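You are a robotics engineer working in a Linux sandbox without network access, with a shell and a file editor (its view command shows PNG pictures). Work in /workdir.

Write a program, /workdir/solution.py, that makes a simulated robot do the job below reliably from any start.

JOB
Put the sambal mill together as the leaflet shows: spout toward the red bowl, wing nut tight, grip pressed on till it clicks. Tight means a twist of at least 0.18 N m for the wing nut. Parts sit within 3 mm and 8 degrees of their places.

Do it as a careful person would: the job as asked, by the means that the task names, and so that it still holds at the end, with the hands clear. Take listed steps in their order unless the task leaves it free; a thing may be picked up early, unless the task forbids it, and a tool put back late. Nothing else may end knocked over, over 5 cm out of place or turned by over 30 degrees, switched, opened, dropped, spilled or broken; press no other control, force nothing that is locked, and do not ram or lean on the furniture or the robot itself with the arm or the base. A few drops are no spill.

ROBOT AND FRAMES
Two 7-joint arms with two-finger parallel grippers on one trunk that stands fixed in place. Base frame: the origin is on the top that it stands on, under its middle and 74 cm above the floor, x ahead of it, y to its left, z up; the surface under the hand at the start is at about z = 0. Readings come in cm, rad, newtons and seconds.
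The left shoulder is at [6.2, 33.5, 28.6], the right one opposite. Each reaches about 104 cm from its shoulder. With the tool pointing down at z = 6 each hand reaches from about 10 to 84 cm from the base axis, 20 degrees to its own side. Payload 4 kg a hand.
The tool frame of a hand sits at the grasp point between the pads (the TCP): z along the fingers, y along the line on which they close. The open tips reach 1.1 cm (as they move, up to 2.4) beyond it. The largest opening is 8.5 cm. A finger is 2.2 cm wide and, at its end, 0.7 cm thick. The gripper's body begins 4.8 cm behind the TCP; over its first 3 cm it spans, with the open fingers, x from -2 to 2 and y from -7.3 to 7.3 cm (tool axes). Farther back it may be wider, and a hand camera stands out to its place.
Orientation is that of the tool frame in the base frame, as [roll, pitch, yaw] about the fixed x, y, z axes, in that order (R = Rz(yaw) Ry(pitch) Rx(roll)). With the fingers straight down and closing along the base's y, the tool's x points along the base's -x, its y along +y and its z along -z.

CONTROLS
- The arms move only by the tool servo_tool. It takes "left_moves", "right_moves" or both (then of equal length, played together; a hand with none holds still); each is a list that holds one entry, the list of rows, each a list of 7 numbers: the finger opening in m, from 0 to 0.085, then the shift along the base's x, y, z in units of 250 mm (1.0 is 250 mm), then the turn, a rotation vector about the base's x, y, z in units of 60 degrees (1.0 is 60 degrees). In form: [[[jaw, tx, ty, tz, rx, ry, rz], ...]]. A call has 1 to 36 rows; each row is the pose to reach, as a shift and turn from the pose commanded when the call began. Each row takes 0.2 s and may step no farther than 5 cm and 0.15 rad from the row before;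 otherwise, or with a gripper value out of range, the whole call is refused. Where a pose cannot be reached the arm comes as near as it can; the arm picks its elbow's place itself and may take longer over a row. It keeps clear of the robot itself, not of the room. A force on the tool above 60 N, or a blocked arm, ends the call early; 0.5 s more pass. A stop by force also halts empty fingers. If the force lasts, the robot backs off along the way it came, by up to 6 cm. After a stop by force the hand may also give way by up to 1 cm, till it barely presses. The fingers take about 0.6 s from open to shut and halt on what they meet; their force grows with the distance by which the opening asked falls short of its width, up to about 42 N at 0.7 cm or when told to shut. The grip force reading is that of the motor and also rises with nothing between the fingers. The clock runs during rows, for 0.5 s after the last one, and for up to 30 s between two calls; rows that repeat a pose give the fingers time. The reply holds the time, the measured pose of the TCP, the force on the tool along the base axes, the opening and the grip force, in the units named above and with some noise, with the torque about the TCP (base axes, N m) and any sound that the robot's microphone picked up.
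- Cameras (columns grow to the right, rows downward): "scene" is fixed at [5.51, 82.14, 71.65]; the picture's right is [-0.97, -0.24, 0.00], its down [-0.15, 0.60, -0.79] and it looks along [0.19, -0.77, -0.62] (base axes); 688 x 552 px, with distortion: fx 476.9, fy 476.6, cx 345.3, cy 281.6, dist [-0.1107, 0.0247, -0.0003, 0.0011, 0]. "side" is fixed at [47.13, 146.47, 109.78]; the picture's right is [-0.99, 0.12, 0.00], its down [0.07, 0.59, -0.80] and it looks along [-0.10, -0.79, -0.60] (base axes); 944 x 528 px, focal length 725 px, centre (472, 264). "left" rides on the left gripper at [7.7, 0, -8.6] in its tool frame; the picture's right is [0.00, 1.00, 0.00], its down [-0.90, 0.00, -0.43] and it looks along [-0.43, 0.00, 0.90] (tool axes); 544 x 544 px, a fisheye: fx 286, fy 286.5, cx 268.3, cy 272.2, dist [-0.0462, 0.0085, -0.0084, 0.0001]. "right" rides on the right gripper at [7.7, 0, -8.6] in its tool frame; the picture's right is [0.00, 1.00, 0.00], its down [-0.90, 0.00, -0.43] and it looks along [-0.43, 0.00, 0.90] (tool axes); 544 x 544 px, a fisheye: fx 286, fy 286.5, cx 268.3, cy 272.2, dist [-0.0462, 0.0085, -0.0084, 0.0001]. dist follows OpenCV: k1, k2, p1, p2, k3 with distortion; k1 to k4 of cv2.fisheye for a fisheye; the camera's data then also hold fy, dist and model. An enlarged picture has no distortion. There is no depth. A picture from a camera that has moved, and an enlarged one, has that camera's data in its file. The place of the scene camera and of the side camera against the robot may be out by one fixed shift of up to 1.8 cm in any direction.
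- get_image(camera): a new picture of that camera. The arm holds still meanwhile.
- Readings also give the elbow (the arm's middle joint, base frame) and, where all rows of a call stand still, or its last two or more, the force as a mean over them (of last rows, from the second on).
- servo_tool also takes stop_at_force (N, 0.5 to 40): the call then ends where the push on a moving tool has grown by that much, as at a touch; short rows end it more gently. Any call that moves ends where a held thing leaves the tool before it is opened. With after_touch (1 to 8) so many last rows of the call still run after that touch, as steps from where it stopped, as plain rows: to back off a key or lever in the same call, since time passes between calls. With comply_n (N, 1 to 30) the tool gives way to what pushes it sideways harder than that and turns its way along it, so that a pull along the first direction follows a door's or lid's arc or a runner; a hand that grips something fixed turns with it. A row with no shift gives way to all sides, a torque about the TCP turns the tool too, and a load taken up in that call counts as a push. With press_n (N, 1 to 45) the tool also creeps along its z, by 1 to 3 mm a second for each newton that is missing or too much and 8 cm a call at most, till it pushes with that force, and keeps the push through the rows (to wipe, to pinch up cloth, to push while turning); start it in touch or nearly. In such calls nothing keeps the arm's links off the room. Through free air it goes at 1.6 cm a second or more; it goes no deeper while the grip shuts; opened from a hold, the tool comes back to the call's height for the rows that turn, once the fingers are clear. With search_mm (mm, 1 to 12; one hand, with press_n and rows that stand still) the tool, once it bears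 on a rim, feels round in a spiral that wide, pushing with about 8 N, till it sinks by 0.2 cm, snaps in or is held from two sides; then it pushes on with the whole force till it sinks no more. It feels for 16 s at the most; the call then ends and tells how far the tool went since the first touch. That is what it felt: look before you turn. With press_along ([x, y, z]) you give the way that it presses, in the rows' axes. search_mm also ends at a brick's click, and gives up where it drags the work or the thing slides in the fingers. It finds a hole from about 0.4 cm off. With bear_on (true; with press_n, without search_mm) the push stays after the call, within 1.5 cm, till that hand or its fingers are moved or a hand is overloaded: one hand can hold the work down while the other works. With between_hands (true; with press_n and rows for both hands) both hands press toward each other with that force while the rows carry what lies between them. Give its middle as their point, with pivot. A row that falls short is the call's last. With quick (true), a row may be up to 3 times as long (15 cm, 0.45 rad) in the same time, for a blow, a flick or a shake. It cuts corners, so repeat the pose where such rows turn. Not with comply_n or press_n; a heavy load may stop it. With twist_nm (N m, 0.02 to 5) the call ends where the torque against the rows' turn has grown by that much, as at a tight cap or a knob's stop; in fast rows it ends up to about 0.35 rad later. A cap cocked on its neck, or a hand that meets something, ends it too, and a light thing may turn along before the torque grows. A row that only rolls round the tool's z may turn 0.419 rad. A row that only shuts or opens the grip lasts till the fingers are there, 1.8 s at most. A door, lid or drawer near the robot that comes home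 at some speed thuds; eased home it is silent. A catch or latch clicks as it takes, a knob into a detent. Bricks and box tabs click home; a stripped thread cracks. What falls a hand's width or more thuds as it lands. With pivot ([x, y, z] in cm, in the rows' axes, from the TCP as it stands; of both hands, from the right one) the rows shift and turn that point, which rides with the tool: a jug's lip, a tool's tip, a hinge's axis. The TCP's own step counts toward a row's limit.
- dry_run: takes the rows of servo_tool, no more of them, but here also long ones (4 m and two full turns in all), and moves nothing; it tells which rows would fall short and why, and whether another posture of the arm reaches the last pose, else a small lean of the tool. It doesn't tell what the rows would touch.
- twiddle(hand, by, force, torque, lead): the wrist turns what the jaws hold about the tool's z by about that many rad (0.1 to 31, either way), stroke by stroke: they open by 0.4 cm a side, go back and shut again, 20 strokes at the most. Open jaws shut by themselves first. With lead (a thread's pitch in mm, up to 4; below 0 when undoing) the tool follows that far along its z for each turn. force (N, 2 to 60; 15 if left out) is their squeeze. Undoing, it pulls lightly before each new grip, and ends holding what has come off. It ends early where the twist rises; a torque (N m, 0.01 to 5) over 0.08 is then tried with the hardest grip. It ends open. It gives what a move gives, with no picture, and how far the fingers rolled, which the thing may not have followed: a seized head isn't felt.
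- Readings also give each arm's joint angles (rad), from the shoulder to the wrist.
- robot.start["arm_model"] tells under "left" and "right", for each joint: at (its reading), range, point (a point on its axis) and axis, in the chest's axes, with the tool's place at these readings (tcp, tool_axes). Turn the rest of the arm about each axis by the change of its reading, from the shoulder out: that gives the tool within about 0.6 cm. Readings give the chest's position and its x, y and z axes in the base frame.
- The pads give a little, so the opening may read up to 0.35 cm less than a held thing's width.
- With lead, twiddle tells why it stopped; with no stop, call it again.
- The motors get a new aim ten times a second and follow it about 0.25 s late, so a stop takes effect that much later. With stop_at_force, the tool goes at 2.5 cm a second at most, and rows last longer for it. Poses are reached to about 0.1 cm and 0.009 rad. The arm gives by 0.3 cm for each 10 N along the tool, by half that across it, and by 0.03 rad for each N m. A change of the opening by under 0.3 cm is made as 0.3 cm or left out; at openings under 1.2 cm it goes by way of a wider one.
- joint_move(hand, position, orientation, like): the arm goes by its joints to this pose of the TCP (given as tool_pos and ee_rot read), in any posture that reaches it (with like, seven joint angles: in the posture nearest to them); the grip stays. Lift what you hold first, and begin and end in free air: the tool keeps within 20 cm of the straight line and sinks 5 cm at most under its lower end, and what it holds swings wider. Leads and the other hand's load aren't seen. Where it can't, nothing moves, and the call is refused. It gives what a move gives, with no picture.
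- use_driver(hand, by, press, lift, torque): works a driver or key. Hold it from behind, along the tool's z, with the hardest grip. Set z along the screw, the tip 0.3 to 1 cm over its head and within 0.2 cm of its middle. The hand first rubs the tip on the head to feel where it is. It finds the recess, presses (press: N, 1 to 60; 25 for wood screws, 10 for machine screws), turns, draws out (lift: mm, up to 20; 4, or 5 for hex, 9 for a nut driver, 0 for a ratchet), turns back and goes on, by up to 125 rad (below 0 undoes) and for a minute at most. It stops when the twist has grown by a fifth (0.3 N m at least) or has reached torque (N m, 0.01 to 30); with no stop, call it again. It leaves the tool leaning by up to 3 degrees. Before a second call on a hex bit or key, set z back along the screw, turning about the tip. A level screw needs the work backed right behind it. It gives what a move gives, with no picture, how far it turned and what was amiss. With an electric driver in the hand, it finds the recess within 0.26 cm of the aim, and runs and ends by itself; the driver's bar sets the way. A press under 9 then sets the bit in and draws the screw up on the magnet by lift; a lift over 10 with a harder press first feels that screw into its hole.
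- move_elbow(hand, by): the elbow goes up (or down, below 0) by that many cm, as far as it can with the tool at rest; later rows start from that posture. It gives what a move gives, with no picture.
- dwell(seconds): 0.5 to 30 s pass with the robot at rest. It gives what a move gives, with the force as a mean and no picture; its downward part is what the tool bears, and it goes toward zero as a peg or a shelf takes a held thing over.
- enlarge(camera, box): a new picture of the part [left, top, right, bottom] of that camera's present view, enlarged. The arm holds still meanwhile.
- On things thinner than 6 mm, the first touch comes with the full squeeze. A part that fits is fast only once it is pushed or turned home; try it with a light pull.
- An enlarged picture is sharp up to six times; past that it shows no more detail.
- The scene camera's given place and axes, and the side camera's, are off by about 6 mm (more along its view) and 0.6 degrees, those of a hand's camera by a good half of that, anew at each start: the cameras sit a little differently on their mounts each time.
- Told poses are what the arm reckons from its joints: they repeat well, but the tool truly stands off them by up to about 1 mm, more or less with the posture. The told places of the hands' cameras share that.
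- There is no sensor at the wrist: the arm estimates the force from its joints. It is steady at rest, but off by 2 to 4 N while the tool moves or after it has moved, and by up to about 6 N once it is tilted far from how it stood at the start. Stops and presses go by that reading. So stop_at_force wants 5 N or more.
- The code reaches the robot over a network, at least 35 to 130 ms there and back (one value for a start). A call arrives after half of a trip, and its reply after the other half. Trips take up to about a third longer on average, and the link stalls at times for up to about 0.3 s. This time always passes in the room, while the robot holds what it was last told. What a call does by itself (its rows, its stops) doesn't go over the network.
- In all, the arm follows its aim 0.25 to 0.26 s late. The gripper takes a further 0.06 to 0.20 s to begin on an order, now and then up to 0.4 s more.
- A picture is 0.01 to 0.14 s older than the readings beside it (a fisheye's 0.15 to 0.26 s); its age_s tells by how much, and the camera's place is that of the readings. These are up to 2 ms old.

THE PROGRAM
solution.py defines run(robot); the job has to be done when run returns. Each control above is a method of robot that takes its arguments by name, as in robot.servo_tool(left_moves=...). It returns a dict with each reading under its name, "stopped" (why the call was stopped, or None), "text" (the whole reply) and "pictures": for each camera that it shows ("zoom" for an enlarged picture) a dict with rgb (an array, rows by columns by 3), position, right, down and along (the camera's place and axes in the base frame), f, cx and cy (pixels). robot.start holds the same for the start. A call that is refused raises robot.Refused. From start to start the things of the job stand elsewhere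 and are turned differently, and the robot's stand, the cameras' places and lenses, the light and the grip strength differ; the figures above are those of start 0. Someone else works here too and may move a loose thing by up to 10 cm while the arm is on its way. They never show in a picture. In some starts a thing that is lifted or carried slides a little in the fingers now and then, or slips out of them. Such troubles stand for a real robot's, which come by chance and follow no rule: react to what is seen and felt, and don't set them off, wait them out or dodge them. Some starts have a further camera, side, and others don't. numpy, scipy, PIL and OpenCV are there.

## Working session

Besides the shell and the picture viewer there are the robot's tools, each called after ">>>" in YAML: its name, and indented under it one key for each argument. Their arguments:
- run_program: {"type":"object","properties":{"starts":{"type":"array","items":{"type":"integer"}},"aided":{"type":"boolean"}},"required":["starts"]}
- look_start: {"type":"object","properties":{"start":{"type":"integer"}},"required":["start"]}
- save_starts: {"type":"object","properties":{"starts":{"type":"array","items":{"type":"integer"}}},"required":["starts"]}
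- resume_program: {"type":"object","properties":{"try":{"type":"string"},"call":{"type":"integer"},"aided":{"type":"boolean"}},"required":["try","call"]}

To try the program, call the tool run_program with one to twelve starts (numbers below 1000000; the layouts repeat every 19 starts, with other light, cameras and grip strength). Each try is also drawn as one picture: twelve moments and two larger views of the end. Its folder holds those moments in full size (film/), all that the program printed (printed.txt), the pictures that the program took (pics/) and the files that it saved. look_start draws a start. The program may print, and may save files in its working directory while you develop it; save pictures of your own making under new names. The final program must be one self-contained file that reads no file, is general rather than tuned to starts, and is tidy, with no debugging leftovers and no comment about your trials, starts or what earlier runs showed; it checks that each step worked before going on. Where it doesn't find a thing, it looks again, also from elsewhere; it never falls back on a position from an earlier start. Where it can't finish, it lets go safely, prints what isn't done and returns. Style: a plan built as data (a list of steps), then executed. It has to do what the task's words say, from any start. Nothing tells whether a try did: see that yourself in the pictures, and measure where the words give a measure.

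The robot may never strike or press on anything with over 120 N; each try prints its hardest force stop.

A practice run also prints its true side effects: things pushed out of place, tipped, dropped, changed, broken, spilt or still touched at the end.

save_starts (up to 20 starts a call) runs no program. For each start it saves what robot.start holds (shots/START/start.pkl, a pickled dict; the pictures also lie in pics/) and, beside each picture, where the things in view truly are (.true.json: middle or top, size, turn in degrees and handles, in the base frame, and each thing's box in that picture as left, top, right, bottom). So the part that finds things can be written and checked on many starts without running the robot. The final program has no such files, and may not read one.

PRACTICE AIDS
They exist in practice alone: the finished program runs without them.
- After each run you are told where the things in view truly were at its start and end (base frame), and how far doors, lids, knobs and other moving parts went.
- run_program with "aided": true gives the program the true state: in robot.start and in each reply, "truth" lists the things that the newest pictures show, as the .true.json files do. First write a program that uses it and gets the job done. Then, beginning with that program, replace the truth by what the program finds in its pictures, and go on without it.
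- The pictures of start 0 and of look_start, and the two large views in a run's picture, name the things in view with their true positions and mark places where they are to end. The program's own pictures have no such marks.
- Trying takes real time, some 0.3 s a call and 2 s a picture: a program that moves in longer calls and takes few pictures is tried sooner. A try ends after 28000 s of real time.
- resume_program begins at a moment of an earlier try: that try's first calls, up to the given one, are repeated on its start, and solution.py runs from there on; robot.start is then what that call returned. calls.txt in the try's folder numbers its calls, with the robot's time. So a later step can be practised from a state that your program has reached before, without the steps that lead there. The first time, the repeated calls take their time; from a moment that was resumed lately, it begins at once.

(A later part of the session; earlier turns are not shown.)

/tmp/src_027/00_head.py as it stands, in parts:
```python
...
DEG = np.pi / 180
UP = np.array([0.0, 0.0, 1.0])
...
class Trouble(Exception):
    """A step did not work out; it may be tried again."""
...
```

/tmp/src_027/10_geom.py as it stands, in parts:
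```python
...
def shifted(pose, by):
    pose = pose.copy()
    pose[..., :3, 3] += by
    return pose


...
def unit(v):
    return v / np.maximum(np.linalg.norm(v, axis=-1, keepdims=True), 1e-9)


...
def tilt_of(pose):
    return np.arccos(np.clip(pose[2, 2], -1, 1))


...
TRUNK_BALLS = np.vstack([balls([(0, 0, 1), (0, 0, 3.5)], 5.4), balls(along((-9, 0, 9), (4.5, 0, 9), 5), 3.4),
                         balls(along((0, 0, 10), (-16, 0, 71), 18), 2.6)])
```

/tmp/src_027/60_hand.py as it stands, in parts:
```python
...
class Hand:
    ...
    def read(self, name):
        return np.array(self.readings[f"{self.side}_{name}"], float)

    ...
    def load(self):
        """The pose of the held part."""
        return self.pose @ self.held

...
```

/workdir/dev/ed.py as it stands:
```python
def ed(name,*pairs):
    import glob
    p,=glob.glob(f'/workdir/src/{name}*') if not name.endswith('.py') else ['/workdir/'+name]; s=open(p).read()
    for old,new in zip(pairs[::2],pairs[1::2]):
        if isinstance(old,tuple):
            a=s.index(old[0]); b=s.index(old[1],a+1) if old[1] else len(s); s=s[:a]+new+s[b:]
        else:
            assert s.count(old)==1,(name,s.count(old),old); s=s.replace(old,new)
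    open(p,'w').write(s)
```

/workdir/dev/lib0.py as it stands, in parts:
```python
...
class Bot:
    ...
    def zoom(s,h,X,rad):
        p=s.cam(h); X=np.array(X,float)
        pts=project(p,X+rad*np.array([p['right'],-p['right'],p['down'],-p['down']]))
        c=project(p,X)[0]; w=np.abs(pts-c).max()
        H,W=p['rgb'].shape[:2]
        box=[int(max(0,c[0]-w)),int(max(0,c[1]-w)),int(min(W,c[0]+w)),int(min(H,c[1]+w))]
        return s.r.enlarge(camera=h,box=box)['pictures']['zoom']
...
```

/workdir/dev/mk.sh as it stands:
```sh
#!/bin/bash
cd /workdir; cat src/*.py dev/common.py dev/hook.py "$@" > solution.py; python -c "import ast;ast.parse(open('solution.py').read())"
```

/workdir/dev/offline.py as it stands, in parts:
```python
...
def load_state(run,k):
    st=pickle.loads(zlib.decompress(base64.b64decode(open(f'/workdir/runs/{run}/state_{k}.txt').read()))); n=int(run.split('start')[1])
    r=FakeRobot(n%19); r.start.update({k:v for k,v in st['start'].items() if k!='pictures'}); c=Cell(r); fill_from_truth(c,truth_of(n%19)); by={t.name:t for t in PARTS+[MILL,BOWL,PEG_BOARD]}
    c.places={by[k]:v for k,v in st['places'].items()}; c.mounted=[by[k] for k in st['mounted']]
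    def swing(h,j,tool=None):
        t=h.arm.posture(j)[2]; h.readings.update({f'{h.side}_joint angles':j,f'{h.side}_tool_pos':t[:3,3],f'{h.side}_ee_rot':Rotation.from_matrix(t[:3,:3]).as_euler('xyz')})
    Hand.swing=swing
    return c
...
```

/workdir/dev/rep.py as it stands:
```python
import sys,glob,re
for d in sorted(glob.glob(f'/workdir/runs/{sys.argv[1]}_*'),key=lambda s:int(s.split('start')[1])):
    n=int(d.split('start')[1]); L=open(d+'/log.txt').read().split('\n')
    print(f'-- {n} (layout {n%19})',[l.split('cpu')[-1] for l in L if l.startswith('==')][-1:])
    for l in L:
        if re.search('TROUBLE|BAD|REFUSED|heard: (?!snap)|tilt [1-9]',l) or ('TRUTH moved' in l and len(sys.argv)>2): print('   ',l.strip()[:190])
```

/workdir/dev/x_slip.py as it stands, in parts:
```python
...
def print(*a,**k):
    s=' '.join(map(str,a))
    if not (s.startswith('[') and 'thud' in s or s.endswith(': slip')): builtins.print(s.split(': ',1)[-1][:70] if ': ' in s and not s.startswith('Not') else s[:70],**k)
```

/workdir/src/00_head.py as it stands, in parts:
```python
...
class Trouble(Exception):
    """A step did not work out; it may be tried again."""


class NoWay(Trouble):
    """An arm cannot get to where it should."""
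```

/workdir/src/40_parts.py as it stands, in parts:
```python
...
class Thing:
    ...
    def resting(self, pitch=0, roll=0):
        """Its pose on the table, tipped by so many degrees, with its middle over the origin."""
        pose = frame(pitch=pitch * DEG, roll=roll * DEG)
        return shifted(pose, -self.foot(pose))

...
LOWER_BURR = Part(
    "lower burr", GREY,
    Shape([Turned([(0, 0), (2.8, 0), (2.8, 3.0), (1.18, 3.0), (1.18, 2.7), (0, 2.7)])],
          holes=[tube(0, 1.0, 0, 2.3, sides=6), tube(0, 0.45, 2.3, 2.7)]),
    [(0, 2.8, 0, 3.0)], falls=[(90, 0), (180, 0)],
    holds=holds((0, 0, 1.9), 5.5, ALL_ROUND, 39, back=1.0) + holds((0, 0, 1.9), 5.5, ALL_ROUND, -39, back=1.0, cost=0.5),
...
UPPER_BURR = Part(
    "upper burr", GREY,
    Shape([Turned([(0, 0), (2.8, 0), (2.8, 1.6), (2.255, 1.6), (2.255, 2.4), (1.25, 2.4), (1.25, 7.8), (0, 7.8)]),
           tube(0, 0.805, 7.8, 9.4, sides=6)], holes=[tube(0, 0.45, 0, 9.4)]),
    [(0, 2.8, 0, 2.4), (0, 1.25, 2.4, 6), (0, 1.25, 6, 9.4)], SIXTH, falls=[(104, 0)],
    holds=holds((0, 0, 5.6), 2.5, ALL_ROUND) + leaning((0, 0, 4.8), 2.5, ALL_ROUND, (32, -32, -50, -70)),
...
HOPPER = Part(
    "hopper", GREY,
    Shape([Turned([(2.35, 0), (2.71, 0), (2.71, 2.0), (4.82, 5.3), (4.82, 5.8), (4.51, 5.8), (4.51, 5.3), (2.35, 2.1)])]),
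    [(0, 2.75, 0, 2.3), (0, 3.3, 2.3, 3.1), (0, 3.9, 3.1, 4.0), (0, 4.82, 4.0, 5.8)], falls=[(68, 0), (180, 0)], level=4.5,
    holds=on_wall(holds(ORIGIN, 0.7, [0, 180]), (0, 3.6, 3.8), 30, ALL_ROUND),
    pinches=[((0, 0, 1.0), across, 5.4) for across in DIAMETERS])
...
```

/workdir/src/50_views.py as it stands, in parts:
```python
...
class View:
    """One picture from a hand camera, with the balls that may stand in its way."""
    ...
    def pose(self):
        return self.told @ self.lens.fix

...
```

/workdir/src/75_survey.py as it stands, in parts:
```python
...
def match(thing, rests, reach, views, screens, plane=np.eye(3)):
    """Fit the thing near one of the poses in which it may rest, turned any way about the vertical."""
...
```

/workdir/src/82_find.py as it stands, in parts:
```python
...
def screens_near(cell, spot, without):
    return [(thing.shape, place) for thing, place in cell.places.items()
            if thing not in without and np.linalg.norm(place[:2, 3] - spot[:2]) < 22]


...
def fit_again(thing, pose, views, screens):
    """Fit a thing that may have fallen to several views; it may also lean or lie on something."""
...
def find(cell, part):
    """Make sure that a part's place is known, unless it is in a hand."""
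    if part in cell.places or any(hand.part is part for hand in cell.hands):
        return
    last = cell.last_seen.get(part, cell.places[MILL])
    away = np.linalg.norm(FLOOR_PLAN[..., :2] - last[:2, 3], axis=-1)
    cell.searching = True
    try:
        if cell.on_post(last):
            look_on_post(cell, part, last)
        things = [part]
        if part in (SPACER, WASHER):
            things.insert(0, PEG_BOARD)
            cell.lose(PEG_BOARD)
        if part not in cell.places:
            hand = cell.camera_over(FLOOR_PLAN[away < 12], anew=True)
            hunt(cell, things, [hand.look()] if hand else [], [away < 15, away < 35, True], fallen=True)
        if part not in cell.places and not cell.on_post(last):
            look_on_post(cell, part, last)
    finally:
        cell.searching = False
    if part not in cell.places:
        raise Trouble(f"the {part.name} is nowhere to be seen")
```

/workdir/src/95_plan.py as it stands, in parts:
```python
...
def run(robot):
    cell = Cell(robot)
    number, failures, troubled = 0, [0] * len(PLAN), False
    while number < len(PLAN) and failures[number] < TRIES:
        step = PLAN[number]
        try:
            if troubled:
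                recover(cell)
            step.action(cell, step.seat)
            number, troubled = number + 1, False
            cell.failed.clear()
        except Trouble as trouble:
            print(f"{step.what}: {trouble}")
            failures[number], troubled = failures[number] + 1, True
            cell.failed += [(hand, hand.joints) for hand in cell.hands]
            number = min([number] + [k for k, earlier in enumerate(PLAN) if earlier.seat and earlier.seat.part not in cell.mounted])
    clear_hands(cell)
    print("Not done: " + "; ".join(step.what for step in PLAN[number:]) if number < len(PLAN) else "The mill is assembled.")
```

```bash
cd /workdir && cat > dev/t_again.py <<'EOF'
exec(open('/workdir/dev/offline.py').read())
import resource
from PIL import Image
def rec_view(run,k,c,st):
    f=glob.glob(f'/workdir/runs/{run}/pics/{k:03d}_*.json')[0]; d=json.load(open(f)); d['rgb']=np.array(Image.open(f[:-4]+'png').convert('RGB'))
    return d,f
run='027_start11'
st=pickle.loads(zlib.decompress(base64.b64decode(open(f'/workdir/runs/{run}/state_3.txt').read())))
c=load_state(run,3)
for h,f in zip(c.hands,st['fix']): h.lens.fix=f
print([f.split('/')[-1] for f in sorted(glob.glob(f'/workdir/runs/{run}/pics/3[5-9]*.png'))])
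d,f=rec_view(run,364,c,st); v=View(d,c.hands[1].lens,8.5,[TRUNK_BALLS])
spot=np.array([2.,-6,0]); c.places.pop(UPPER_BURR,None)
for thing,tips in((UPPER_BURR,[(0,0),(104,0)]),(HOPPER,[(0,0)])):
    for tip in tips:
        t0=time.time(); fit=match(thing,[shifted(thing.resting(*tip),spot)],4.7,[v],screens_near(c,spot,[thing,HOPPER]))
        print(thing.name,tip,fit.pose[:3,3],fit.pose[:3,2],'sup %.2f proof %.2f shown %.0f hidden %.0f'%(fit.support,fit.proof,fit.shown,fit.hidden),time.time()-t0)
        t0=time.time(); fit=fit_again(thing,fit.pose,[v],[])
        print('   again',fit.pose[:3,3],fit.pose[:3,2],'sup %.2f proof %.2f shown %.0f hidden %.0f'%(fit.support,fit.proof,fit.shown,fit.hidden),time.time()-t0)
print(resource.getrusage(0).ru_maxrss//1024)
EOF
python dev/t_again.py; grep -n "IDENT\|FELL\|TRUTH moved" runs/027_start4/log.txt | sed -n 13,30p | cut -c1-200; ls runs/027_start4/pics | grep -E '^1[3-6].*png' | tr '\n' ' '
```

```text
100:** FELL lower burr [-16, 5, 10] (33, -0.6, [-16, -1])
111: IDENT lower burr [15. 13.] 108 | lower28 lower35 lower28 upper25 hopp
118: IDENT lower burr [36. 48.] 51 | lower5 lower12 lower7 upper6 hoppe6 |
130: IDENT lower burr [14. 13.] 96 | lower48 lower33 lower52 upper21 hoppe
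141: IDENT lower burr [70. 46.] 43 | lower16 lower31 lower15 upper10 hoppe
148: IDENT lower burr [-6. -6.] 40 | lower9 lower32 lower13 upper8 hoppe11
176: IDENT lower burr [15. 13.] 108 | lower30 lower31 lower23 upper23 hopp
185: IDENT lower burr [36. 47.] 39 | lower4 lower11 lower5 upper4 hoppe5 |
194: IDENT lower burr [14. 13.] 85 | lower51 lower34 lower39 upper18 hoppe
229: IDENT lower burr [15. 13.] 112 | lower31 lower31 lower27 upper24 hopp
238: IDENT lower burr [36. 47.] 42 | lower3 lower12 lower4 upper3 hoppe3 |
246: IDENT lower burr [14. 13.] 83 | lower59 lower43 lower41 upper34 hoppe
259: IDENT lower burr [-6. -4.] 44 | lower37 lower37 lower15 upper13 hoppe
287: IDENT lower burr [15. 13.] 107 | lower32 lower27 lower25 upper26 hopp
296: IDENT lower burr [36. 47.] 40 | lower5 lower14 lower5 upper3 hoppe3 |
301: IDENT lower burr [7. 0.] 41 | lower38 lower47 lower49 upper30 hoppe34
309: IDENT lower burr [14. 13.] 81 | lower49 lower32 lower40 upper20 hoppe
349: IDENT lower burr [15. 13.] 108 | lower57 lower43 lower49 upper31 hopp
1303_zoom.png 1308_zoom.png 1310_zoom.png 1312_zoom.png 1317_right.png 1318_zoom.png 131_zoom.png 1322_zoom.png 1327_zoom.png 1329_zoom.png 132_zoom.png 1331_zoom.png 1336_right.png 1337_zoom.png 1341_zoom.png 1346_zoom.png 1348_zoom.png 1350_zoom.png 1356_right.png 1357_zoom.png 1361_zoom.png 1367_zoom.png 1369_zoom.png 1371_zoom.png 1376_right.png 1377_zoom.png 1381_zoom.png 1386_zoom.png 1390_right.png 1391_zoom.png 1395_zoom.png 139_zoom.png 1400_zoom.png 1402_zoom.png 1404_zoom.png 1410_right.png 1411_zoom.png 1415_zoom.png 141_zoom.png 1420_zoom.png 1422_zoom.png 1427_right.png 1428_zoom.png 1432_zoom.png 1438_zoom.png 143_zoom.png 1440_zoom.png 1442_zoom.png 1444_zoom.png 1449_right.png 1450_zoom.png 1454_zoom.png 1459_zoom.png 145_zoom.png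 153_scene.png 161_left.png 166_zoom.png Traceback (most recent call last):
  File "/workdir/dev/t_again.py", line 9, in <module>
    c=load_state(run,3)
  File "<string>", line 17, in load_state
KeyError: 'leaflet'
```

```bash
cd /workdir && sed -i 's/by={t.name:t for t in PARTS+\[MILL,BOWL,PEG_BOARD\]}/by={t.name:t for t in PARTS+TUBS+[MILL,BOWL,PEG_BOARD,LEAFLET]}/' dev/offline.py && python dev/t_again.py; sed -n 100,131p runs/027_start4/log.txt | cut -c1-170; ls runs/027_start4/pics | grep -E '^(1[6-9]|2[0-2]).\_.*png' | tr '\n' ' '
```

```text
['388_zoom.png', '393_right.png', '394_zoom.png', '399_zoom.png']
** FELL lower burr [-16, 5, 10] (33, -0.6, [-16, -1])
  TROUBLE slip
[125 275s] r servo  [12.57 19.65 13.37]  F [-0.3 -2.8 -1.2] Mz 0.25 w 
== lower burr on the boss rss 684 cpu 65
[126 280s] r joint  [ 8.29  1.74 32.39]  F [-1.5 -0.5 -0.9] Mz 0.17 w 
[127 285s] r joint  [ 34.94 -46.55  42.59]  F [-0.3 -1.3 -0.4] Mz 0.11
[128 292s] l joint  [ 1.04 17.49 44.04]  F [-0.5 -1.1 -1.6] Mz -0.07 w
[129 294s] l joint  [-9.19 19.18 31.87]  F [ 0.2 -0.5 -1.5] Mz -0.15 w
[132 298s] r joint  [ 34.95 -46.53  42.58]  F [-0.3 -1.2 -0.3] Mz 0.09
[133 300s] l joint  [-5.08 14.74 28.73]  F [ 0.7  0.3 -1.7] Mz -0.05 w
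[134 302s] l joint  [ 1.97 12.83 37.35]  F [-2.4  0.8 -2.5] Mz 0.13 w 
 IDENT lower burr [15. 13.] 108 | lower28 lower35 lower28 upper25 hopp
[137 311s] r joint  [ 34.95 -46.53  42.58]  F [-0.4 -1.4 -0.3] Mz 0.1 
[138 312s] l joint  [ 0.18 18.6  36.67]  F [-1.2 -0.1 -2.8] Mz -0.07 w
[141 316s] r joint  [ 34.95 -46.53  42.58]  F [-0.4 -1.2 -0.4] Mz 0.1 
[142 318s] l joint  [ 9.91 13.63 36.65]  F [-1.   0.2 -2.3] Mz -0.17 w
[145 322s] r joint  [ 34.95 -46.53  42.58]  F [-0.3 -1.4 -0.4] Mz 0.1 
[146 326s] l joint  [29.08 35.9  37.35]  F [-0.8  0.3 -1. ] Mz -0.04 w
 IDENT lower burr [36. 48.] 51 | lower5 lower12 lower7 upper6 hoppe6 |
[149 332s] r joint  [ 34.95 -46.53  42.58]  F [-0.3 -1.3 -0.3] Mz 0.11
[150 343s] l joint  [38.03 26.12 27.58]  F [-0.1  1.6 -2.2] Mz -0.07 w
[153 347s] r joint  [ 34.95 -46.53  42.58]  F [-0.4 -1.2 -0.2] Mz 0.1 
[154 357s] l joint  [14.49 13.29 29.73]  F [ 0.8 -1.1 -2. ] Mz -0.15 w
[157 366s] r joint  [ 34.96 -46.53  42.58]  F [-0.3 -1.3 -0.3] Mz 0.12
[158 373s] l joint  [16.41 -3.19 18.64]  F [ 0.1 -1.4 -1.8] Mz 0.1 w 1
[161 385s] r joint  [ 34.95 -46.53  42.58]  F [-0.4 -1.3 -0.3] Mz 0.11
[162 391s] l joint  [13.74  6.48 25.63]  F [ 1.5 -1.7 -2. ] Mz 0.12 w 
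[163 395s] l joint  [ 8.86 15.5  29.97]  F [-0.1  0.4 -3.2] Mz -0.12 w
[164 397s] l joint  [-1.58 13.01 28.68]  F [ 0.4  1.8 -2. ] Mz -0.2 w 
[165 400s] l joint  [-2.62 15.76 18.69]  F [-1.5  1.8 -1.2] Mz -0.07 w
 IDENT lower burr [14. 13.] 96 | lower48 lower33 lower52 upper21 hoppe
[168 417s] l joint  [-2.77 15.55 25.67]  F [-0.3  1.4 -2.4] Mz -0.05 w
161_left.png 166_zoom.png 171_left.png 175_left.png 180_zoom.png 184_left.png 189_zoom.png 194_zoom.png 202_zoom.png 209_right.png 214_left.png 218_right.png 223_zoom.png 227_left.png Traceback (most recent call last):
  File "/workdir/dev/t_again.py", line 12, in <module>
    d,f=rec_view(run,364,c,st); v=View(d,c.hands[1].lens,8.5,[TRUNK_BALLS])
        ~~~~~~~~^^^^^^^^^^^^^^
  File "/workdir/dev/t_again.py", line 5, in rec_view
    f=glob.glob(f'/workdir/runs/{run}/pics/{k:03d}_*.json')[0]; d=json.load(open(f)); d['rgb']=np.array(Image.open(f[:-4]+'png').convert('RGB'))
      ~~~~~~~~~~~~~~~~~~~~~~~~~~~~~~~~~~~~~~~~~~~~~~~~~~~~~^^^
IndexError: list index out of range
grep: warning: stray \ before _
```

```bash
cd /workdir && cat > dev/t_again.py <<'EOF'
exec(open('/workdir/dev/offline.py').read())
import resource
from PIL import Image
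def rec_view(run,k):
    f=glob.glob(f'/workdir/runs/{run}/pics/{k:03d}_*.json')[0]; d=json.load(open(f)); d['rgb']=np.array(Image.open(f[:-4]+'png').convert('RGB'))
    return d
run='027_start4'
st=pickle.loads(zlib.decompress(base64.b64decode(open(f'/workdir/runs/{run}/state_1.txt').read())))
c=load_state(run,1)
for h,f in zip(c.hands,st['fix']): h.lens.fix=f
spot=np.array([14.,13,0]); c.places.pop(LOWER_BURR,None)
vs=[]
for f in sorted(glob.glob(f'/workdir/runs/{run}/pics/*zoom.json'),key=lambda s:int(s.split('/')[-1].split('_')[0])):
    k=int(f.split('/')[-1].split('_')[0])
    if not 130<k<700: continue
    d=json.load(open(f)); r=unit(spot+UP-np.array(d['position']))@np.array(d['along'])
    if r>.995: vs.append(k); print(k,np.round(d['position']),d['f'])
views=[View(rec_view(run,k),c.hands[0].lens,8.5,[TRUNK_BALLS]) for k in vs[:3]]
sc=screens_near(c,spot,[LOWER_BURR])
for tip in [(0,0),*LOWER_BURR.falls]:
    thing=LOWER_BURR
    t0=time.time(); fit=match(thing,[shifted(thing.resting(*tip),spot)],2.8,views[:1],sc)
    print(thing.name,tip,fit.pose[:3,3],fit.pose[:3,2],'sup %.2f proof %.2f shown %.0f hidden %.0f'%(fit.support,fit.proof,fit.shown,fit.hidden),time.time()-t0)
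    for n in (1,2,3):
        t0=time.time(); fit=fit_again(thing,fit.pose,views[:n],sc)
        print('   again',n,fit.pose[:3,3],'tilt %.0f'%(tilt_of(fit.pose)/DEG),'sup %.2f proof %.2f shown %.0f hidden %.0f'%(fit.support,fit.proof,fit.shown,fit.hidden),time.time()-t0)
print(resource.getrusage(0).ru_maxrss//1024)
EOF
python dev/t_again.py
```

```text
166 [-6. 13. 46.] 1676.3
189 [11. 11. 40.] 1102.5
194 [ 19. -14.  23.] 1673.9
202 [-13.  18.  23.] 1676.3
286 [-6. 13. 46.] 1640.4
314 [10. 13. 41.] 1583.7
319 [ 20. -14.  23.] 1693.6
385 [-6. 13. 46.] 1638.0
408 [15. 16. 41.] 1188.2
414 [-13.  13.  23.] 1676.3
484 [-6. 13. 46.] 1676.3
515 [10. 13. 41.] 1583.7
520 [-14.  12.  23.] 1673.9
587 [17. 16. 40.] 1053.9
592 [-12.  18.  24.] 1373.2
618 [10. 13. 40.] 1585.9
624 [-14.  12.  23.] 1676.3
685 [17. 16. 41.] 1059.7
691 [-13.  13.  23.] 1621.8
lower burr (0, 0) [13.03 12.69  0.  ] [0. 0. 1.] sup 0.31 proof 0.31 shown 53 hidden 4 0.17509794235229492
   again 1 [12.89 11.26  1.48] tilt 34 sup 0.89 proof 0.89 shown 53 hidden 3 0.9994583129882812
   again 2 [12.91 11.27  1.48] tilt 34 sup 0.87 proof 0.87 shown 111 hidden 5 2.369142532348633
   again 3 [12.9  11.27  1.48] tilt 34 sup 0.76 proof 0.76 shown 136 hidden 21 5.90027642250061
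lower burr (90, 0) [10.   11.38  2.8 ] [ 0.99 -0.11  0.  ] sup 0.34 proof 0.34 shown 39 hidden 4 1.1173968315124512
   again 1 [ 9.64 11.85  2.59] tilt 71 sup 0.47 proof 0.47 shown 41 hidden 0 1.7231080532073975
   again 2 [ 9.65 11.87  2.59] tilt 71 sup 0.37 proof 0.37 shown 88 hidden 4 3.3772544860839844
   again 3 [ 9.71 12.01  2.59] tilt 71 sup 0.27 proof 0.27 shown 105 hidden 38 5.32982873916626
lower burr (180, 0) [13.18 12.49  3.  ] [ 0.  0. -1.] sup 0.30 proof 0.30 shown 50 hidden 5 1.1653869152069092
   again 1 [12.53 12.87  3.98] tilt 146 sup 0.73 proof 0.73 shown 46 hidden 3 1.9171652793884277
   again 2 [12.54 12.88  3.98] tilt 146 sup 0.71 proof 0.71 shown 91 hidden 5 3.467712163925171
   again 3 [12.54 12.89  3.98] tilt 146 sup 0.64 proof 0.64 shown 115 hidden 22 5.193289518356323
168
```

```bash
cd /workdir && python - <<'EOF'
exec(open('/workdir/dev/ed.py').read())
ed('00','''    """A step did not work out; it may be tried again."""
''','''    """A step did not work out; it may be tried again."""
    cost = 1                  # how many of the step's tries it uses up
''','''    """An arm cannot get to where it should."""
''','''    """An arm cannot get to where it should."""


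class Missing(Trouble):
    """A search of the whole table has not turned a part up."""
    cost = 4
''')
ed('82','raise Trouble(f"the {part.name} is nowhere to be seen")','raise Missing(f"the {part.name} is nowhere to be seen")')
ed('95','failures[number] + 1, True','failures[number] + trouble.cost, True')
EOF
bash dev/mk.sh dev/h_log.py && (timeout 550 python dev/t_plan.py 2>&1 | tail -22 | cut -c1-200)
```

```text
(no output)
```

```bash
cd /workdir && cat dev/t_plan.py | head -40
```

```text
exec(open('/workdir/dev/offline.py').read())
for n in map(int,sys.argv[1:]):
    cell=Cell(FakeRobot(n)); T=truth_of(n)
    fill_from_truth(cell,T); mill=cell.places[MILL]; out=[]; t=time.time()
    seats=[s.seat for s in PLAN if s.action in (slide_on,start_nut)]
    if len(seats)<9: seats+=[Seat(NUT,frame(19.46*UP),swing=-np.pi),Seat(GRIP,frame(CRANK_PIN+UP),CRANK,3.0)]
    for s in seats:
        p=s.part; post=cell.places[s.post]
        goals=np.array([cell.places[s.base]@s.place@frame((0,0,s.drop),yaw=a) for a in p.turns() ] if not s.swing else [cell.places[s.base]@s.place@frame(yaw=a) for a in AROUND])
        if p in cell.places:
            tr=plan_transfer(cell,p,p.holds,goals,post[2,3]+s.top+3-goals[0][2,3],list(cell.mounted),s.swing); tag=''
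            if not tr:
                tag='STAGE '; tr=plan_transfer(cell,p,[*p.holds,*p.spare_holds],free_spots(cell,p,cell.places[p][:3,3],[p.resting()]),5.0,[])
            out.append(f'{p.name.split()[0][:5]}:'+tag+(f'{tr.hand.side[0]}{np.arccos(min(1,-tr.hold.tool[2,2]))/DEG:.0f}'+(f'w{tr.hold.width}' if p in (PAN,CRANK,NUT) else '') if tr else 'NONE'))
        else: out.append(p.name[:7]+':?')
        cell.places[p]=goals[0]; cell.mounted.append(p)
    print(n,*out,f'({time.time()-t:.0f}s)',flush=True)
```

>>> run_program:
  starts: [1,24,28,54,59,62,63,64,65,66]
  aided: true

```text
start 1: the program ran to its end; ended at 1392 s after 629 calls; force stops 0; side effects: none; picture: runs/028_start1/film.png
truly, at the start (base frame, cm): spouted pan middle [38.4, 44.5, 1.2], turned -75.0 degrees; lower burr middle [21.5, 46.3, 1.5], turned 98.0 degrees; brass spacer middle [20.4, -2.6, 1.9], turned -90.0 degrees; upper burr middle [17.3, -30.0, 4.7], turned 86.0 degrees; hopper middle [34.4, -19.6, 2.9], turned 39.0 degrees; crank middle [10.9, -4.7, 1.5], turned -63.0 degrees; nylon washer middle [20.5, -8.2, 2.1], turned -90.0 degrees; wing nut middle [9.8, 41.2, 1.0], turned -63.0 degrees; crank grip middle [21.1, 57.8, 2.9], turned 84.0 degrees; leaflet middle [61.6, 15.1, 13.3], turned -87.0 degrees
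truly, at the end (base frame, cm): spouted pan middle [29.0, 14.9, 6.7], turned -90.0 degrees; lower burr middle [29.0, 13.0, 7.4], turned -36.0 degrees; brass spacer middle [29.0, 12.9, 8.9], turned -137.0 degrees; upper burr middle [29.0, 12.9, 13.9], turned -151.0 degrees; hopper middle [29.1, 12.9, 13.7], turned 90.0 degrees; crank middle [28.9, 8.0, 18.5], turned -92.0 degrees; nylon washer middle [29.1, 13.0, 19.0], turned 177.0 degrees; wing nut middle [29.0, 13.0, 20.5], turned 131.0 degrees; crank grip middle [28.7, 3.0, 20.9], turned 81.0 degrees; sealed chilli tub middle [45.0, -37.0, 4.0], turned -90.0 degrees; sealed shallot tub middle [45.0, 63.0, 4.0], turned -90.0 degrees
pan on the boss, spout toward the bowl: the spouted pan is not properly in the fingers
[279] heard: thud
crank on the upper burr's hexagon: the crank is not properly in the fingers
crank on the upper burr's hexagon: the crank is no longer where it was
crank on the upper burr's hexagon: the crank is not properly in the fingers
The wing nut bears a twist of 0.47 N m.
[619] heard: snap
The mill is assembled.

start 24: the program ran to its end; ended at 1223 s after 601 calls; force stops 0; side effects: none; picture: runs/028_start24/film.png
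truly, at the start (base frame, cm): spouted pan middle [25.5, 24.0, 1.2], turned -78.0 degrees; lower burr middle [9.4, 4.7, 1.5], turned -87.0 degrees; brass spacer middle [12.2, -17.1, 1.9], turned -101.0 degrees; upper burr middle [-0.5, -13.9, 4.7], turned -154.0 degrees; hopper middle [30.4, -29.6, 2.9], turned 23.0 degrees; crank middle [30.8, -16.1, 1.5], turned 167.0 degrees; nylon washer middle [11.1, -22.6, 2.1], turned -101.0 degrees; wing nut middle [11.3, 12.5, 1.0], turned -27.0 degrees; crank grip middle [12.7, 25.8, 2.9], turned 4.0 degrees; sambal bowl middle [24.0, 9.5, 2.1], turned 180.0 degrees; leaflet middle [55.1, -14.0, 13.3], turned -94.0 degrees
truly, at the end (base frame, cm): spouted pan middle [24.0, -0.1, 6.7], turned -90.0 degrees; lower burr middle [24.0, -2.0, 7.4], turned -153.0 degrees; brass spacer middle [24.0, -2.0, 8.9], turned -116.0 degrees; upper burr middle [24.0, -2.1, 13.9], turned -94.0 degrees; hopper middle [24.0, -2.0, 13.7], turned 17.0 degrees; crank middle [23.6, -7.0, 18.5], turned -95.0 degrees; nylon washer middle [24.0, -1.9, 19.0], turned -177.0 degrees; wing nut middle [24.0, -2.0, 20.5], turned -63.0 degrees; crank grip middle [23.1, -12.0, 20.9], turned -18.0 degrees; sealed shallot tub middle [40.0, 48.0, 4.0], turned -90.0 degrees; sealed chilli tub middle [40.0, -52.0, 4.0], turned -90.0 degrees
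wing nut started on the thread: the wing nut is not to be seen where the fingers should hold it
[387] heard: thud
wing nut started on the thread: the right arm was stopped: stopped (right hand): the held thing left the tool; the commanded pose is now the measured one
wing nut started on the thread: the right arm was stopped: stopped (right hand): the held thing left the tool; the commanded pose is now the measured one
The wing nut bears a twist of 0.38 N m.
[592] heard: snap
The mill is assembled.

start 28: the program ran to its end; ended at 1053 s after 481 calls; force stops 0; side effects: none; picture: runs/028_start28/film.png
truly, at the start (base frame, cm): spouted pan middle [35.6, 50.3, 1.2], turned -26.0 degrees; lower burr middle [32.8, 26.1, 1.5], turned 16.0 degrees; brass spacer middle [10.6, 11.4, 1.9], turned -100.0 degrees; upper burr middle [28.5, 35.0, 4.7], turned 172.0 degrees; hopper middle [21.7, 3.6, 2.9], turned -62.0 degrees; crank middle [-3.3, 17.8, 1.5], turned -112.0 degrees; nylon washer middle [9.6, 5.9, 2.1], turned -100.0 degrees; wing nut middle [17.9, 54.1, 1.0], turned 105.0 degrees; crank grip middle [5.5, 68.5, 2.9], turned 19.0 degrees; leaflet middle [48.2, 18.6, 13.3], turned -90.0 degrees
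truly, at the end (base frame, cm): spouted pan middle [19.0, 24.9, 6.7], turned -90.0 degrees; lower burr middle [18.9, 23.0, 7.4], turned 30.0 degrees; brass spacer middle [19.0, 23.0, 8.9], turned 67.0 degrees; upper burr middle [19.0, 22.9, 13.9], turned 88.0 degrees; hopper middle [19.1, 23.0, 13.7], turned -64.0 degrees; crank middle [18.7, 18.0, 18.5], turned -94.0 degrees; nylon washer middle [19.1, 23.0, 19.0], turned 167.0 degrees; wing nut middle [19.0, 23.0, 20.5], turned -1.0 degrees; crank grip middle [18.3, 13.0, 20.9], turned -68.0 degrees; sealed chilli tub middle [35.0, -27.0, 4.0], turned -90.0 degrees
The wing nut bears a twist of 0.28 N m.
[471] heard: snap
The mill is assembled.

start 54: the program ran to its end; ended at 1351 s after 631 calls; force stops 0; side effects: none; picture: runs/028_start54/film.png
truly, at the start (base frame, cm): spouted pan middle [34.2, 19.7, 1.2], turned 179.0 degrees; lower burr middle [3.7, -12.2, 1.5], turned -110.0 degrees; brass spacer middle [16.3, -18.5, 1.9], turned -87.0 degrees; upper burr middle [27.3, -28.1, 4.7], turned -89.0 degrees; hopper middle [23.5, -41.7, 2.9], turned 44.0 degrees; crank middle [5.8, -44.3, 1.5], turned -26.0 degrees; nylon washer middle [16.6, -24.1, 2.1], turned -87.0 degrees; wing nut middle [12.5, 20.5, 1.0], turned -180.0 degrees; crank grip middle [10.4, 15.1, 2.9], turned -81.0 degrees; sealed chilli tub middle [35.0, -57.0, 4.0], turned -90.0 degrees; leaflet middle [47.1, -15.6, 13.3], turned -103.0 degrees
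truly, at the end (base frame, cm): spouted pan middle [19.0, -5.1, 6.7], turned -90.0 degrees; lower burr middle [19.1, -7.0, 7.4], turned -31.0 degrees; brass spacer middle [19.0, -7.0, 8.9], turned -69.0 degrees; upper burr middle [19.0, -7.0, 13.9], turned 29.0 degrees; hopper middle [19.1, -6.9, 13.7], turned 30.0 degrees; crank middle [18.8, -11.9, 18.5], turned -92.0 degrees; nylon washer middle [19.0, -6.9, 19.0], turned -177.0 degrees; wing nut middle [19.0, -7.0, 20.5], turned 55.0 degrees; crank grip middle [18.7, -17.0, 20.9], turned 113.0 degrees; sealed shallot tub middle [35.0, 43.0, 4.0], turned -90.0 degrees; sealed chilli tub middle [35.0, -57.0, 4.0], turned -90.0 degrees
pan on the boss, spout toward the bowl: the spouted pan is not properly in the fingers
crank on the upper burr's hexagon: the crank is no longer where it was
[336] heard: thud
crank on the upper burr's hexagon: the right arm was stopped: stopped (right hand): the held thing left the tool; the commanded pose is now the measured one
wing nut started on the thread: the wing nut is not properly in the fingers
The wing nut bears a twist of 0.40 N m.
[622] heard: snap
The mill is assembled.

start 59: the program ran to its end; ended at 986 s after 467 calls; force stops 0; side effects: none; picture: runs/028_start59/film.png
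truly, at the start (base frame, cm): spouted pan middle [43.2, 16.2, 1.2], turned -91.0 degrees; lower burr middle [34.8, 39.7, 1.5], turned -105.0 degrees; brass spacer middle [25.7, -13.8, 1.9], turned -104.0 degrees; upper burr middle [11.3, -24.7, 4.7], turned 89.0 degrees; hopper middle [43.0, -21.7, 2.9], turned 170.0 degrees; crank middle [11.2, 8.6, 1.5], turned -100.0 degrees; nylon washer middle [24.4, -19.2, 2.1], turned -104.0 degrees; wing nut middle [23.3, 25.7, 1.0], turned -118.0 degrees; crank grip middle [19.6, 40.4, 2.9], turned 141.0 degrees; peg board middle [25.1, -16.5, 1.0], turned -104.0 degrees; leaflet middle [60.6, 0.4, 13.3], turned -91.0 degrees; sambal bowl middle [29.0, 14.5, 2.1], turned 180.0 degrees
truly, at the end (base frame, cm): spouted pan middle [29.0, 4.9, 6.7], turned -90.0 degrees; lower burr middle [29.0, 3.0, 7.4], turned 150.0 degrees; brass spacer middle [29.0, 3.0, 8.9], turned -97.0 degrees; upper burr middle [29.0, 3.0, 13.9], turned -90.0 degrees; hopper middle [29.1, 2.9, 13.7], turned -173.0 degrees; crank middle [29.0, -2.0, 18.5], turned -91.0 degrees; nylon washer middle [29.0, 3.1, 19.0], turned -130.0 degrees; wing nut middle [29.0, 3.0, 20.5], turned -117.0 degrees; crank grip middle [28.9, -7.0, 20.9], turned 49.0 degrees; sealed chilli tub middle [45.0, -47.0, 4.0], turned -90.0 degrees; sealed shallot tub middle [45.0, 53.0, 4.0], turned -90.0 degrees
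The wing nut bears a twist of 0.27 N m.
[455] heard: snap
The mill is assembled.

start 62: the program ran to its end; ended at 1015 s after 502 calls; force stops 0; side effects: none; picture: runs/028_start62/film.png
truly, at the start (base frame, cm): spouted pan middle [25.5, 24.0, 1.2], turned -78.0 degrees; lower burr middle [9.4, 4.7, 1.5], turned -87.0 degrees; brass spacer middle [12.2, -17.1, 1.9], turned -101.0 degrees; upper burr middle [-0.5, -13.9, 4.7], turned -154.0 degrees; hopper middle [30.4, -29.6, 2.9], turned 23.0 degrees; crank middle [30.8, -16.1, 1.5], turned 167.0 degrees; nylon washer middle [11.1, -22.6, 2.1], turned -101.0 degrees; wing nut middle [11.3, 12.5, 1.0], turned -27.0 degrees; crank grip middle [12.7, 25.8, 2.9], turned 4.0 degrees; leaflet middle [55.1, -14.0, 13.3], turned -94.0 degrees; sambal bowl middle [24.0, 9.5, 2.1], turned 180.0 degrees
truly, at the end (base frame, cm): spouted pan middle [24.0, -0.1, 6.7], turned -90.0 degrees; lower burr middle [24.0, -2.0, 7.4], turned -149.0 degrees; brass spacer middle [24.0, -2.1, 8.9], turned -116.0 degrees; upper burr middle [24.0, -2.0, 13.9], turned -92.0 degrees; hopper middle [23.9, -2.0, 13.7], turned 20.0 degrees; crank middle [23.7, -6.9, 18.5], turned -94.0 degrees; nylon washer middle [24.1, -2.0, 19.0], turned -175.0 degrees; wing nut middle [24.0, -2.0, 20.5], turned 127.0 degrees; crank grip middle [23.3, -12.0, 20.9], turned -18.0 degrees; sealed shallot tub middle [40.0, 48.0, 4.0], turned -90.0 degrees; sealed chilli tub middle [40.0, -52.0, 4.0], turned -90.0 degrees
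The wing nut bears a twist of 0.28 N m.
[493] heard: snap
The mill is assembled.

start 63: the program ran to its end; ended at 1213 s after 582 calls; force stops 0; side effects: none; picture: runs/028_start63/film.png
truly, at the start (base frame, cm): spouted pan middle [35.0, 40.6, 1.2], turned 150.0 degrees; lower burr middle [5.6, 20.5, 1.5], turned -98.0 degrees; brass spacer middle [16.5, -6.2, 1.9], turned -58.0 degrees; upper burr middle [40.3, 2.4, 4.7], turned -147.0 degrees; hopper middle [42.4, -19.4, 2.9], turned -69.0 degrees; crank middle [21.4, 5.3, 1.5], turned -88.0 degrees; nylon washer middle [19.5, -11.0, 2.1], turned -58.0 degrees; wing nut middle [15.9, 44.4, 1.0], turned -154.0 degrees; crank grip middle [16.0, 12.4, 2.9], turned 17.0 degrees; sambal bowl middle [29.0, 19.5, 2.1], turned 180.0 degrees; leaflet middle [60.9, 10.3, 13.3], turned -89.0 degrees
truly, at the end (base frame, cm): spouted pan middle [29.0, 10.0, 6.7], turned -90.0 degrees; lower burr middle [29.0, 8.0, 7.4], turned -88.0 degrees; brass spacer middle [29.0, 7.9, 8.9], turned -169.0 degrees; upper burr middle [29.1, 8.0, 13.9], turned -92.0 degrees; hopper middle [29.1, 7.9, 13.7], turned -41.0 degrees; crank middle [28.8, 3.0, 18.5], turned -93.0 degrees; nylon washer middle [29.1, 8.0, 19.0], turned 169.0 degrees; wing nut middle [29.0, 8.0, 20.5], turned 123.0 degrees; crank grip middle [28.5, -2.0, 20.9], turned -76.0 degrees; sealed chilli tub middle [45.0, -42.0, 4.0], turned -90.0 degrees; sealed shallot tub middle [45.0, 58.0, 4.0], turned -90.0 degrees
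wing nut started on the thread: the wing nut is no longer where it was
The wing nut bears a twist of 0.43 N m.
[571] heard: snap
The mill is assembled.

start 64: the program ran to its end; ended at 1108 s after 502 calls; force stops 0; side effects: none; picture: runs/028_start64/film.png
truly, at the start (base frame, cm): spouted pan middle [46.3, 52.7, 1.2], turned 61.0 degrees; lower burr middle [10.3, 48.6, 1.5], turned 164.0 degrees; brass spacer middle [24.1, 9.3, 1.9], turned -115.0 degrees; upper burr middle [7.0, 11.6, 4.7], turned 24.0 degrees; hopper middle [36.2, 8.4, 2.9], turned 176.0 degrees; crank middle [12.8, -7.7, 1.5], turned 163.0 degrees; nylon washer middle [21.8, 4.2, 2.1], turned -115.0 degrees; wing nut middle [34.8, 54.6, 1.0], turned 94.0 degrees; crank grip middle [18.3, 56.5, 2.9], turned 68.0 degrees; leaflet middle [58.5, 16.6, 13.3], turned -78.0 degrees; peg board middle [22.9, 6.8, 1.0], turned -115.0 degrees; sambal bowl middle [29.0, 34.5, 2.1], turned 180.0 degrees
truly, at the end (base frame, cm): spouted pan middle [29.0, 24.9, 6.7], turned -89.0 degrees; lower burr middle [29.0, 23.0, 7.4], turned 28.0 degrees; brass spacer middle [29.0, 23.0, 8.9], turned -109.0 degrees; upper burr middle [29.0, 23.0, 13.9], turned 88.0 degrees; hopper middle [28.9, 23.0, 13.7], turned 175.0 degrees; crank middle [28.7, 18.0, 18.5], turned -94.0 degrees; nylon washer middle [29.1, 23.0, 19.0], turned -138.0 degrees; wing nut middle [29.0, 23.0, 20.5], turned 71.0 degrees; crank grip middle [28.3, 13.0, 20.9], turned -29.0 degrees; sealed chilli tub middle [45.0, -27.0, 4.0], turned -90.0 degrees; sambal bowl middle [29.0, 34.5, 2.1], turned 180.0 degrees
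pan on the boss, spout toward the bowl: the spouted pan is not properly in the fingers
The wing nut bears a twist of 0.28 N m.
[490] heard: snap
The mill is assembled.

start 65: the program ran to its end; ended at 1328 s after 617 calls; force stops 0; side effects: none; picture: runs/028_start65/film.png
truly, at the start (base frame, cm): spouted pan middle [25.6, 29.5, 1.2], turned 40.0 degrees; lower burr middle [17.4, 13.7, 1.5], turned -170.0 degrees; brass spacer middle [15.3, -7.7, 1.9], turned -98.0 degrees; upper burr middle [45.4, -34.8, 4.7], turned -68.0 degrees; hopper middle [44.3, -21.4, 2.9], turned 177.0 degrees; crank middle [20.2, -30.6, 1.5], turned -99.0 degrees; nylon washer middle [14.5, -13.2, 2.1], turned -98.0 degrees; wing nut middle [30.1, 46.1, 1.0], turned -52.0 degrees; crank grip middle [0.0, 14.9, 2.9], turned 110.0 degrees; leaflet middle [51.5, 15.2, 13.3], turned -75.0 degrees; sambal bowl middle [29.0, 14.5, 2.1], turned 180.0 degrees
truly, at the end (base frame, cm): spouted pan middle [29.1, 4.9, 6.7], turned -91.0 degrees; lower burr middle [29.0, 2.9, 7.4], turned 149.0 degrees; brass spacer middle [29.0, 2.9, 8.9], turned -44.0 degrees; upper burr middle [29.1, 3.0, 13.9], turned -26.0 degrees; hopper middle [29.1, 3.0, 13.7], turned -169.0 degrees; crank middle [29.3, -2.0, 18.5], turned -87.0 degrees; nylon washer middle [29.0, 3.1, 19.0], turned 177.0 degrees; wing nut middle [29.0, 3.0, 20.5], turned 105.0 degrees; crank grip middle [29.6, -7.0, 20.9], turned 25.0 degrees; sealed chilli tub middle [45.0, -47.0, 4.0], turned -90.0 degrees; sealed shallot tub middle [45.0, 53.0, 4.0], turned -90.0 degrees
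upper burr on the spacer: the upper burr is no longer where it was
The wing nut bears a twist of 0.52 N m.
grip on the crank's pin: the crank grip is not on its seat
[604] heard: snap
The mill is assembled.

start 66: the program ran to its end; ended at 1126 s after 538 calls; force stops 0; side effects: none; picture: runs/028_start66/film.png
truly, at the start (base frame, cm): spouted pan middle [35.6, 50.3, 1.2], turned -26.0 degrees; lower burr middle [32.8, 26.1, 1.5], turned 16.0 degrees; brass spacer middle [10.6, 11.4, 1.9], turned -100.0 degrees; upper burr middle [28.5, 35.0, 4.7], turned 172.0 degrees; hopper middle [21.7, 3.6, 2.9], turned -62.0 degrees; crank middle [-3.3, 17.8, 1.5], turned -112.0 degrees; nylon washer middle [9.6, 5.9, 2.1], turned -100.0 degrees; wing nut middle [17.9, 54.1, 1.0], turned 105.0 degrees; crank grip middle [5.5, 68.5, 2.9], turned 19.0 degrees; leaflet middle [48.2, 18.6, 13.3], turned -90.0 degrees; sambal bowl middle [19.0, 34.5, 2.1], turned 180.0 degrees
truly, at the end (base frame, cm): spouted pan middle [19.0, 24.9, 6.7], turned -90.0 degrees; lower burr middle [19.0, 23.0, 7.4], turned 30.0 degrees; brass spacer middle [19.0, 23.0, 8.9], turned 66.0 degrees; upper burr middle [19.0, 23.0, 13.9], turned 88.0 degrees; hopper middle [19.0, 22.9, 13.7], turned -64.0 degrees; crank middle [18.8, 18.0, 18.5], turned -93.0 degrees; nylon washer middle [19.1, 23.0, 19.0], turned 177.0 degrees; wing nut middle [19.0, 23.0, 20.5], turned 7.0 degrees; crank grip middle [18.6, 13.0, 20.9], turned -73.0 degrees; sealed chilli tub middle [35.0, -27.0, 4.0], turned -90.0 degrees
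The wing nut bears a twist of 0.39 N m.
[528] heard: snap
The mill is assembled.
```

```bash
cd /workdir; rm -rf /tmp/src_028; cp -r src /tmp/src_028; python dev/rep.py 028 1 | cut -c1-170; grep -h "RSS MB" runs/028_*/log.txt | tr '\n' ' '
```

```text
-- 1 (layout 1) [' 201']
    TROUBLE the spouted pan is not properly in the fingers
    TRUTH moved brass spacer [29.0, 13.0, 9.7] -> [29.0, 12.9, 8.9] -136.0
    [279 582s] l servo  [10.37 -3.72 11.81] z=8.95 F [ 0.4  0.  -1.7] Mz -0.08 w 0.59 stopped in row 4 (left hand): the held thing left the tool; the commanded pose is no
    TROUBLE the crank is not properly in the fingers
    TRUTH moved crank [7.9, -1.9, 1.5] -> [12.5, -6.8, 1.5] -94.0
    TROUBLE the crank is no longer where it was
    TROUBLE the crank is not properly in the fingers
    REFUSED the left arm refused: it found no way there; nothing moved
    TRUTH moved crank grip [28.6, 3.0, 21.7] -> [28.7, 2.9, 21.0] 81.0
-- 24 (layout 5) [' 174']
    TRUTH moved brass spacer [23.9, -2.0, 9.8] -> [24.0, -2.0, 8.9] -115.0
    TROUBLE the wing nut is not to be seen where the fingers should hold it
    [387 782s] r joint  [30.97  7.26 21.92] z=19.20 F [ 0.1 -0.1 -0.9] Mz 0.09 w 0.88 stopped (right hand): the held thing left the tool; the commanded pose is now the me
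    TROUBLE the right arm was stopped: stopped (right hand): the held thing left the tool; the commanded pose is now the measured one
    TROUBLE the right arm was stopped: stopped (right hand): the held thing left the tool; the commanded pose is now the measured one
    TRUTH moved crank grip [23.1, -12.0, 21.7] -> [23.1, -12.0, 21.0] -19.0
-- 28 (layout 9) [' 170']
    TRUTH moved brass spacer [19.0, 23.0, 9.6] -> [19.0, 23.0, 8.9] 68.0
    TRUTH moved crank grip [18.3, 13.0, 21.7] -> [18.3, 13.0, 21.0] -68.0
-- 54 (layout 16) [' 212']
    TROUBLE the spouted pan is not properly in the fingers
    TRUTH moved brass spacer [19.0, -7.0, 9.6] -> [19.1, -7.0, 8.9] -68.0
    TROUBLE the crank is no longer where it was
    [336 732s] r joint  [-1.15 20.59 12.52] z=9.89 F [ 1.5 -1.1  0.1] Mz -0.04 w 0.64 stopped (right hand): the held thing left the tool; the commanded pose is now the me
    TROUBLE the right arm was stopped: stopped (right hand): the held thing left the tool; the commanded pose is now the measured one
    TROUBLE the wing nut is not properly in the fingers
    TRUTH moved crank grip [18.7, -16.9, 21.7] -> [18.6, -17.0, 21.0] 113.0
-- 59 (layout 2) [' 160']
    TRUTH moved brass spacer [28.9, 3.0, 9.7] -> [29.0, 3.0, 8.9] -97.0
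    REFUSED the left arm refused: it found no way there; nothing moved
    TRUTH moved crank grip [28.8, -7.0, 21.7] -> [28.9, -7.0, 21.0] 49.0
-- 62 (layout 5) [' 141']
    TRUTH moved brass spacer [24.0, -2.0, 9.7] -> [24.0, -2.0, 8.9] -115.0
    TRUTH moved crank grip [23.3, -12.0, 21.6] -> [23.3, -11.9, 21.0] -18.0
-- 63 (layout 6) [' 155']
    REFUSED the right arm refused: it found no way there; nothing moved
    TRUTH moved brass spacer [29.0, 8.1, 9.7] -> [29.0, 8.0, 8.9] -168.0
    TRUTH moved wing nut [15.9, 44.4, 1.0] -> [24.1, 45.9, 1.0] -136.0
    TROUBLE the wing nut is no longer where it was
    REFUSED the left arm refused: it found no way there; nothing moved
    TRUTH moved crank grip [28.6, -2.0, 21.7] -> [28.5, -2.0, 21.0] -76.0
-- 64 (layout 7) [' 455']
    TROUBLE the spouted pan is not properly in the fingers
    REFUSED the left arm refused: it found no way there; nothing moved
    TRUTH moved brass spacer [29.1, 23.0, 9.6] -> [29.0, 23.0, 9.1] -107.0
    TRUTH moved crank grip [28.3, 13.0, 21.7] -> [28.3, 13.0, 21.0] -29.0
-- 65 (layout 8) [' 199']
    TRUTH moved brass spacer [29.0, 3.0, 9.7] -> [29.0, 3.0, 8.9] -44.0
    TRUTH moved upper burr [45.4, -34.8, 4.7] -> [50.7, -35.1, 4.7] -61.0
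    TRUTH moved upper burr [50.7, -35.1, 4.7] -> [52.8, -35.2, 4.7] -57.0
    TROUBLE the upper burr is no longer where it was
    TRUTH moved crank grip [29.4, -7.0, 21.6] -> [29.6, -7.0, 21.0] 21.0
    TROUBLE the crank grip is not on its seat
    TRUTH moved crank grip [29.6, -7.0, 21.7] -> [29.6, -6.9, 21.0] 25.0
-- 66 (layout 9) [' 353']
    TRUTH moved brass spacer [19.0, 23.0, 9.7] -> [19.0, 23.0, 8.9] 67.0
    TRUTH moved crank grip [18.6, 13.0, 21.7] -> [18.6, 13.0, 21.0] -73.0
RSS MB 262 RSS MB 268 RSS MB 260 RSS MB 273 RSS MB 261 RSS MB 263 RSS MB 263 RSS MB 263 RSS MB 266 RSS MB 261 
```

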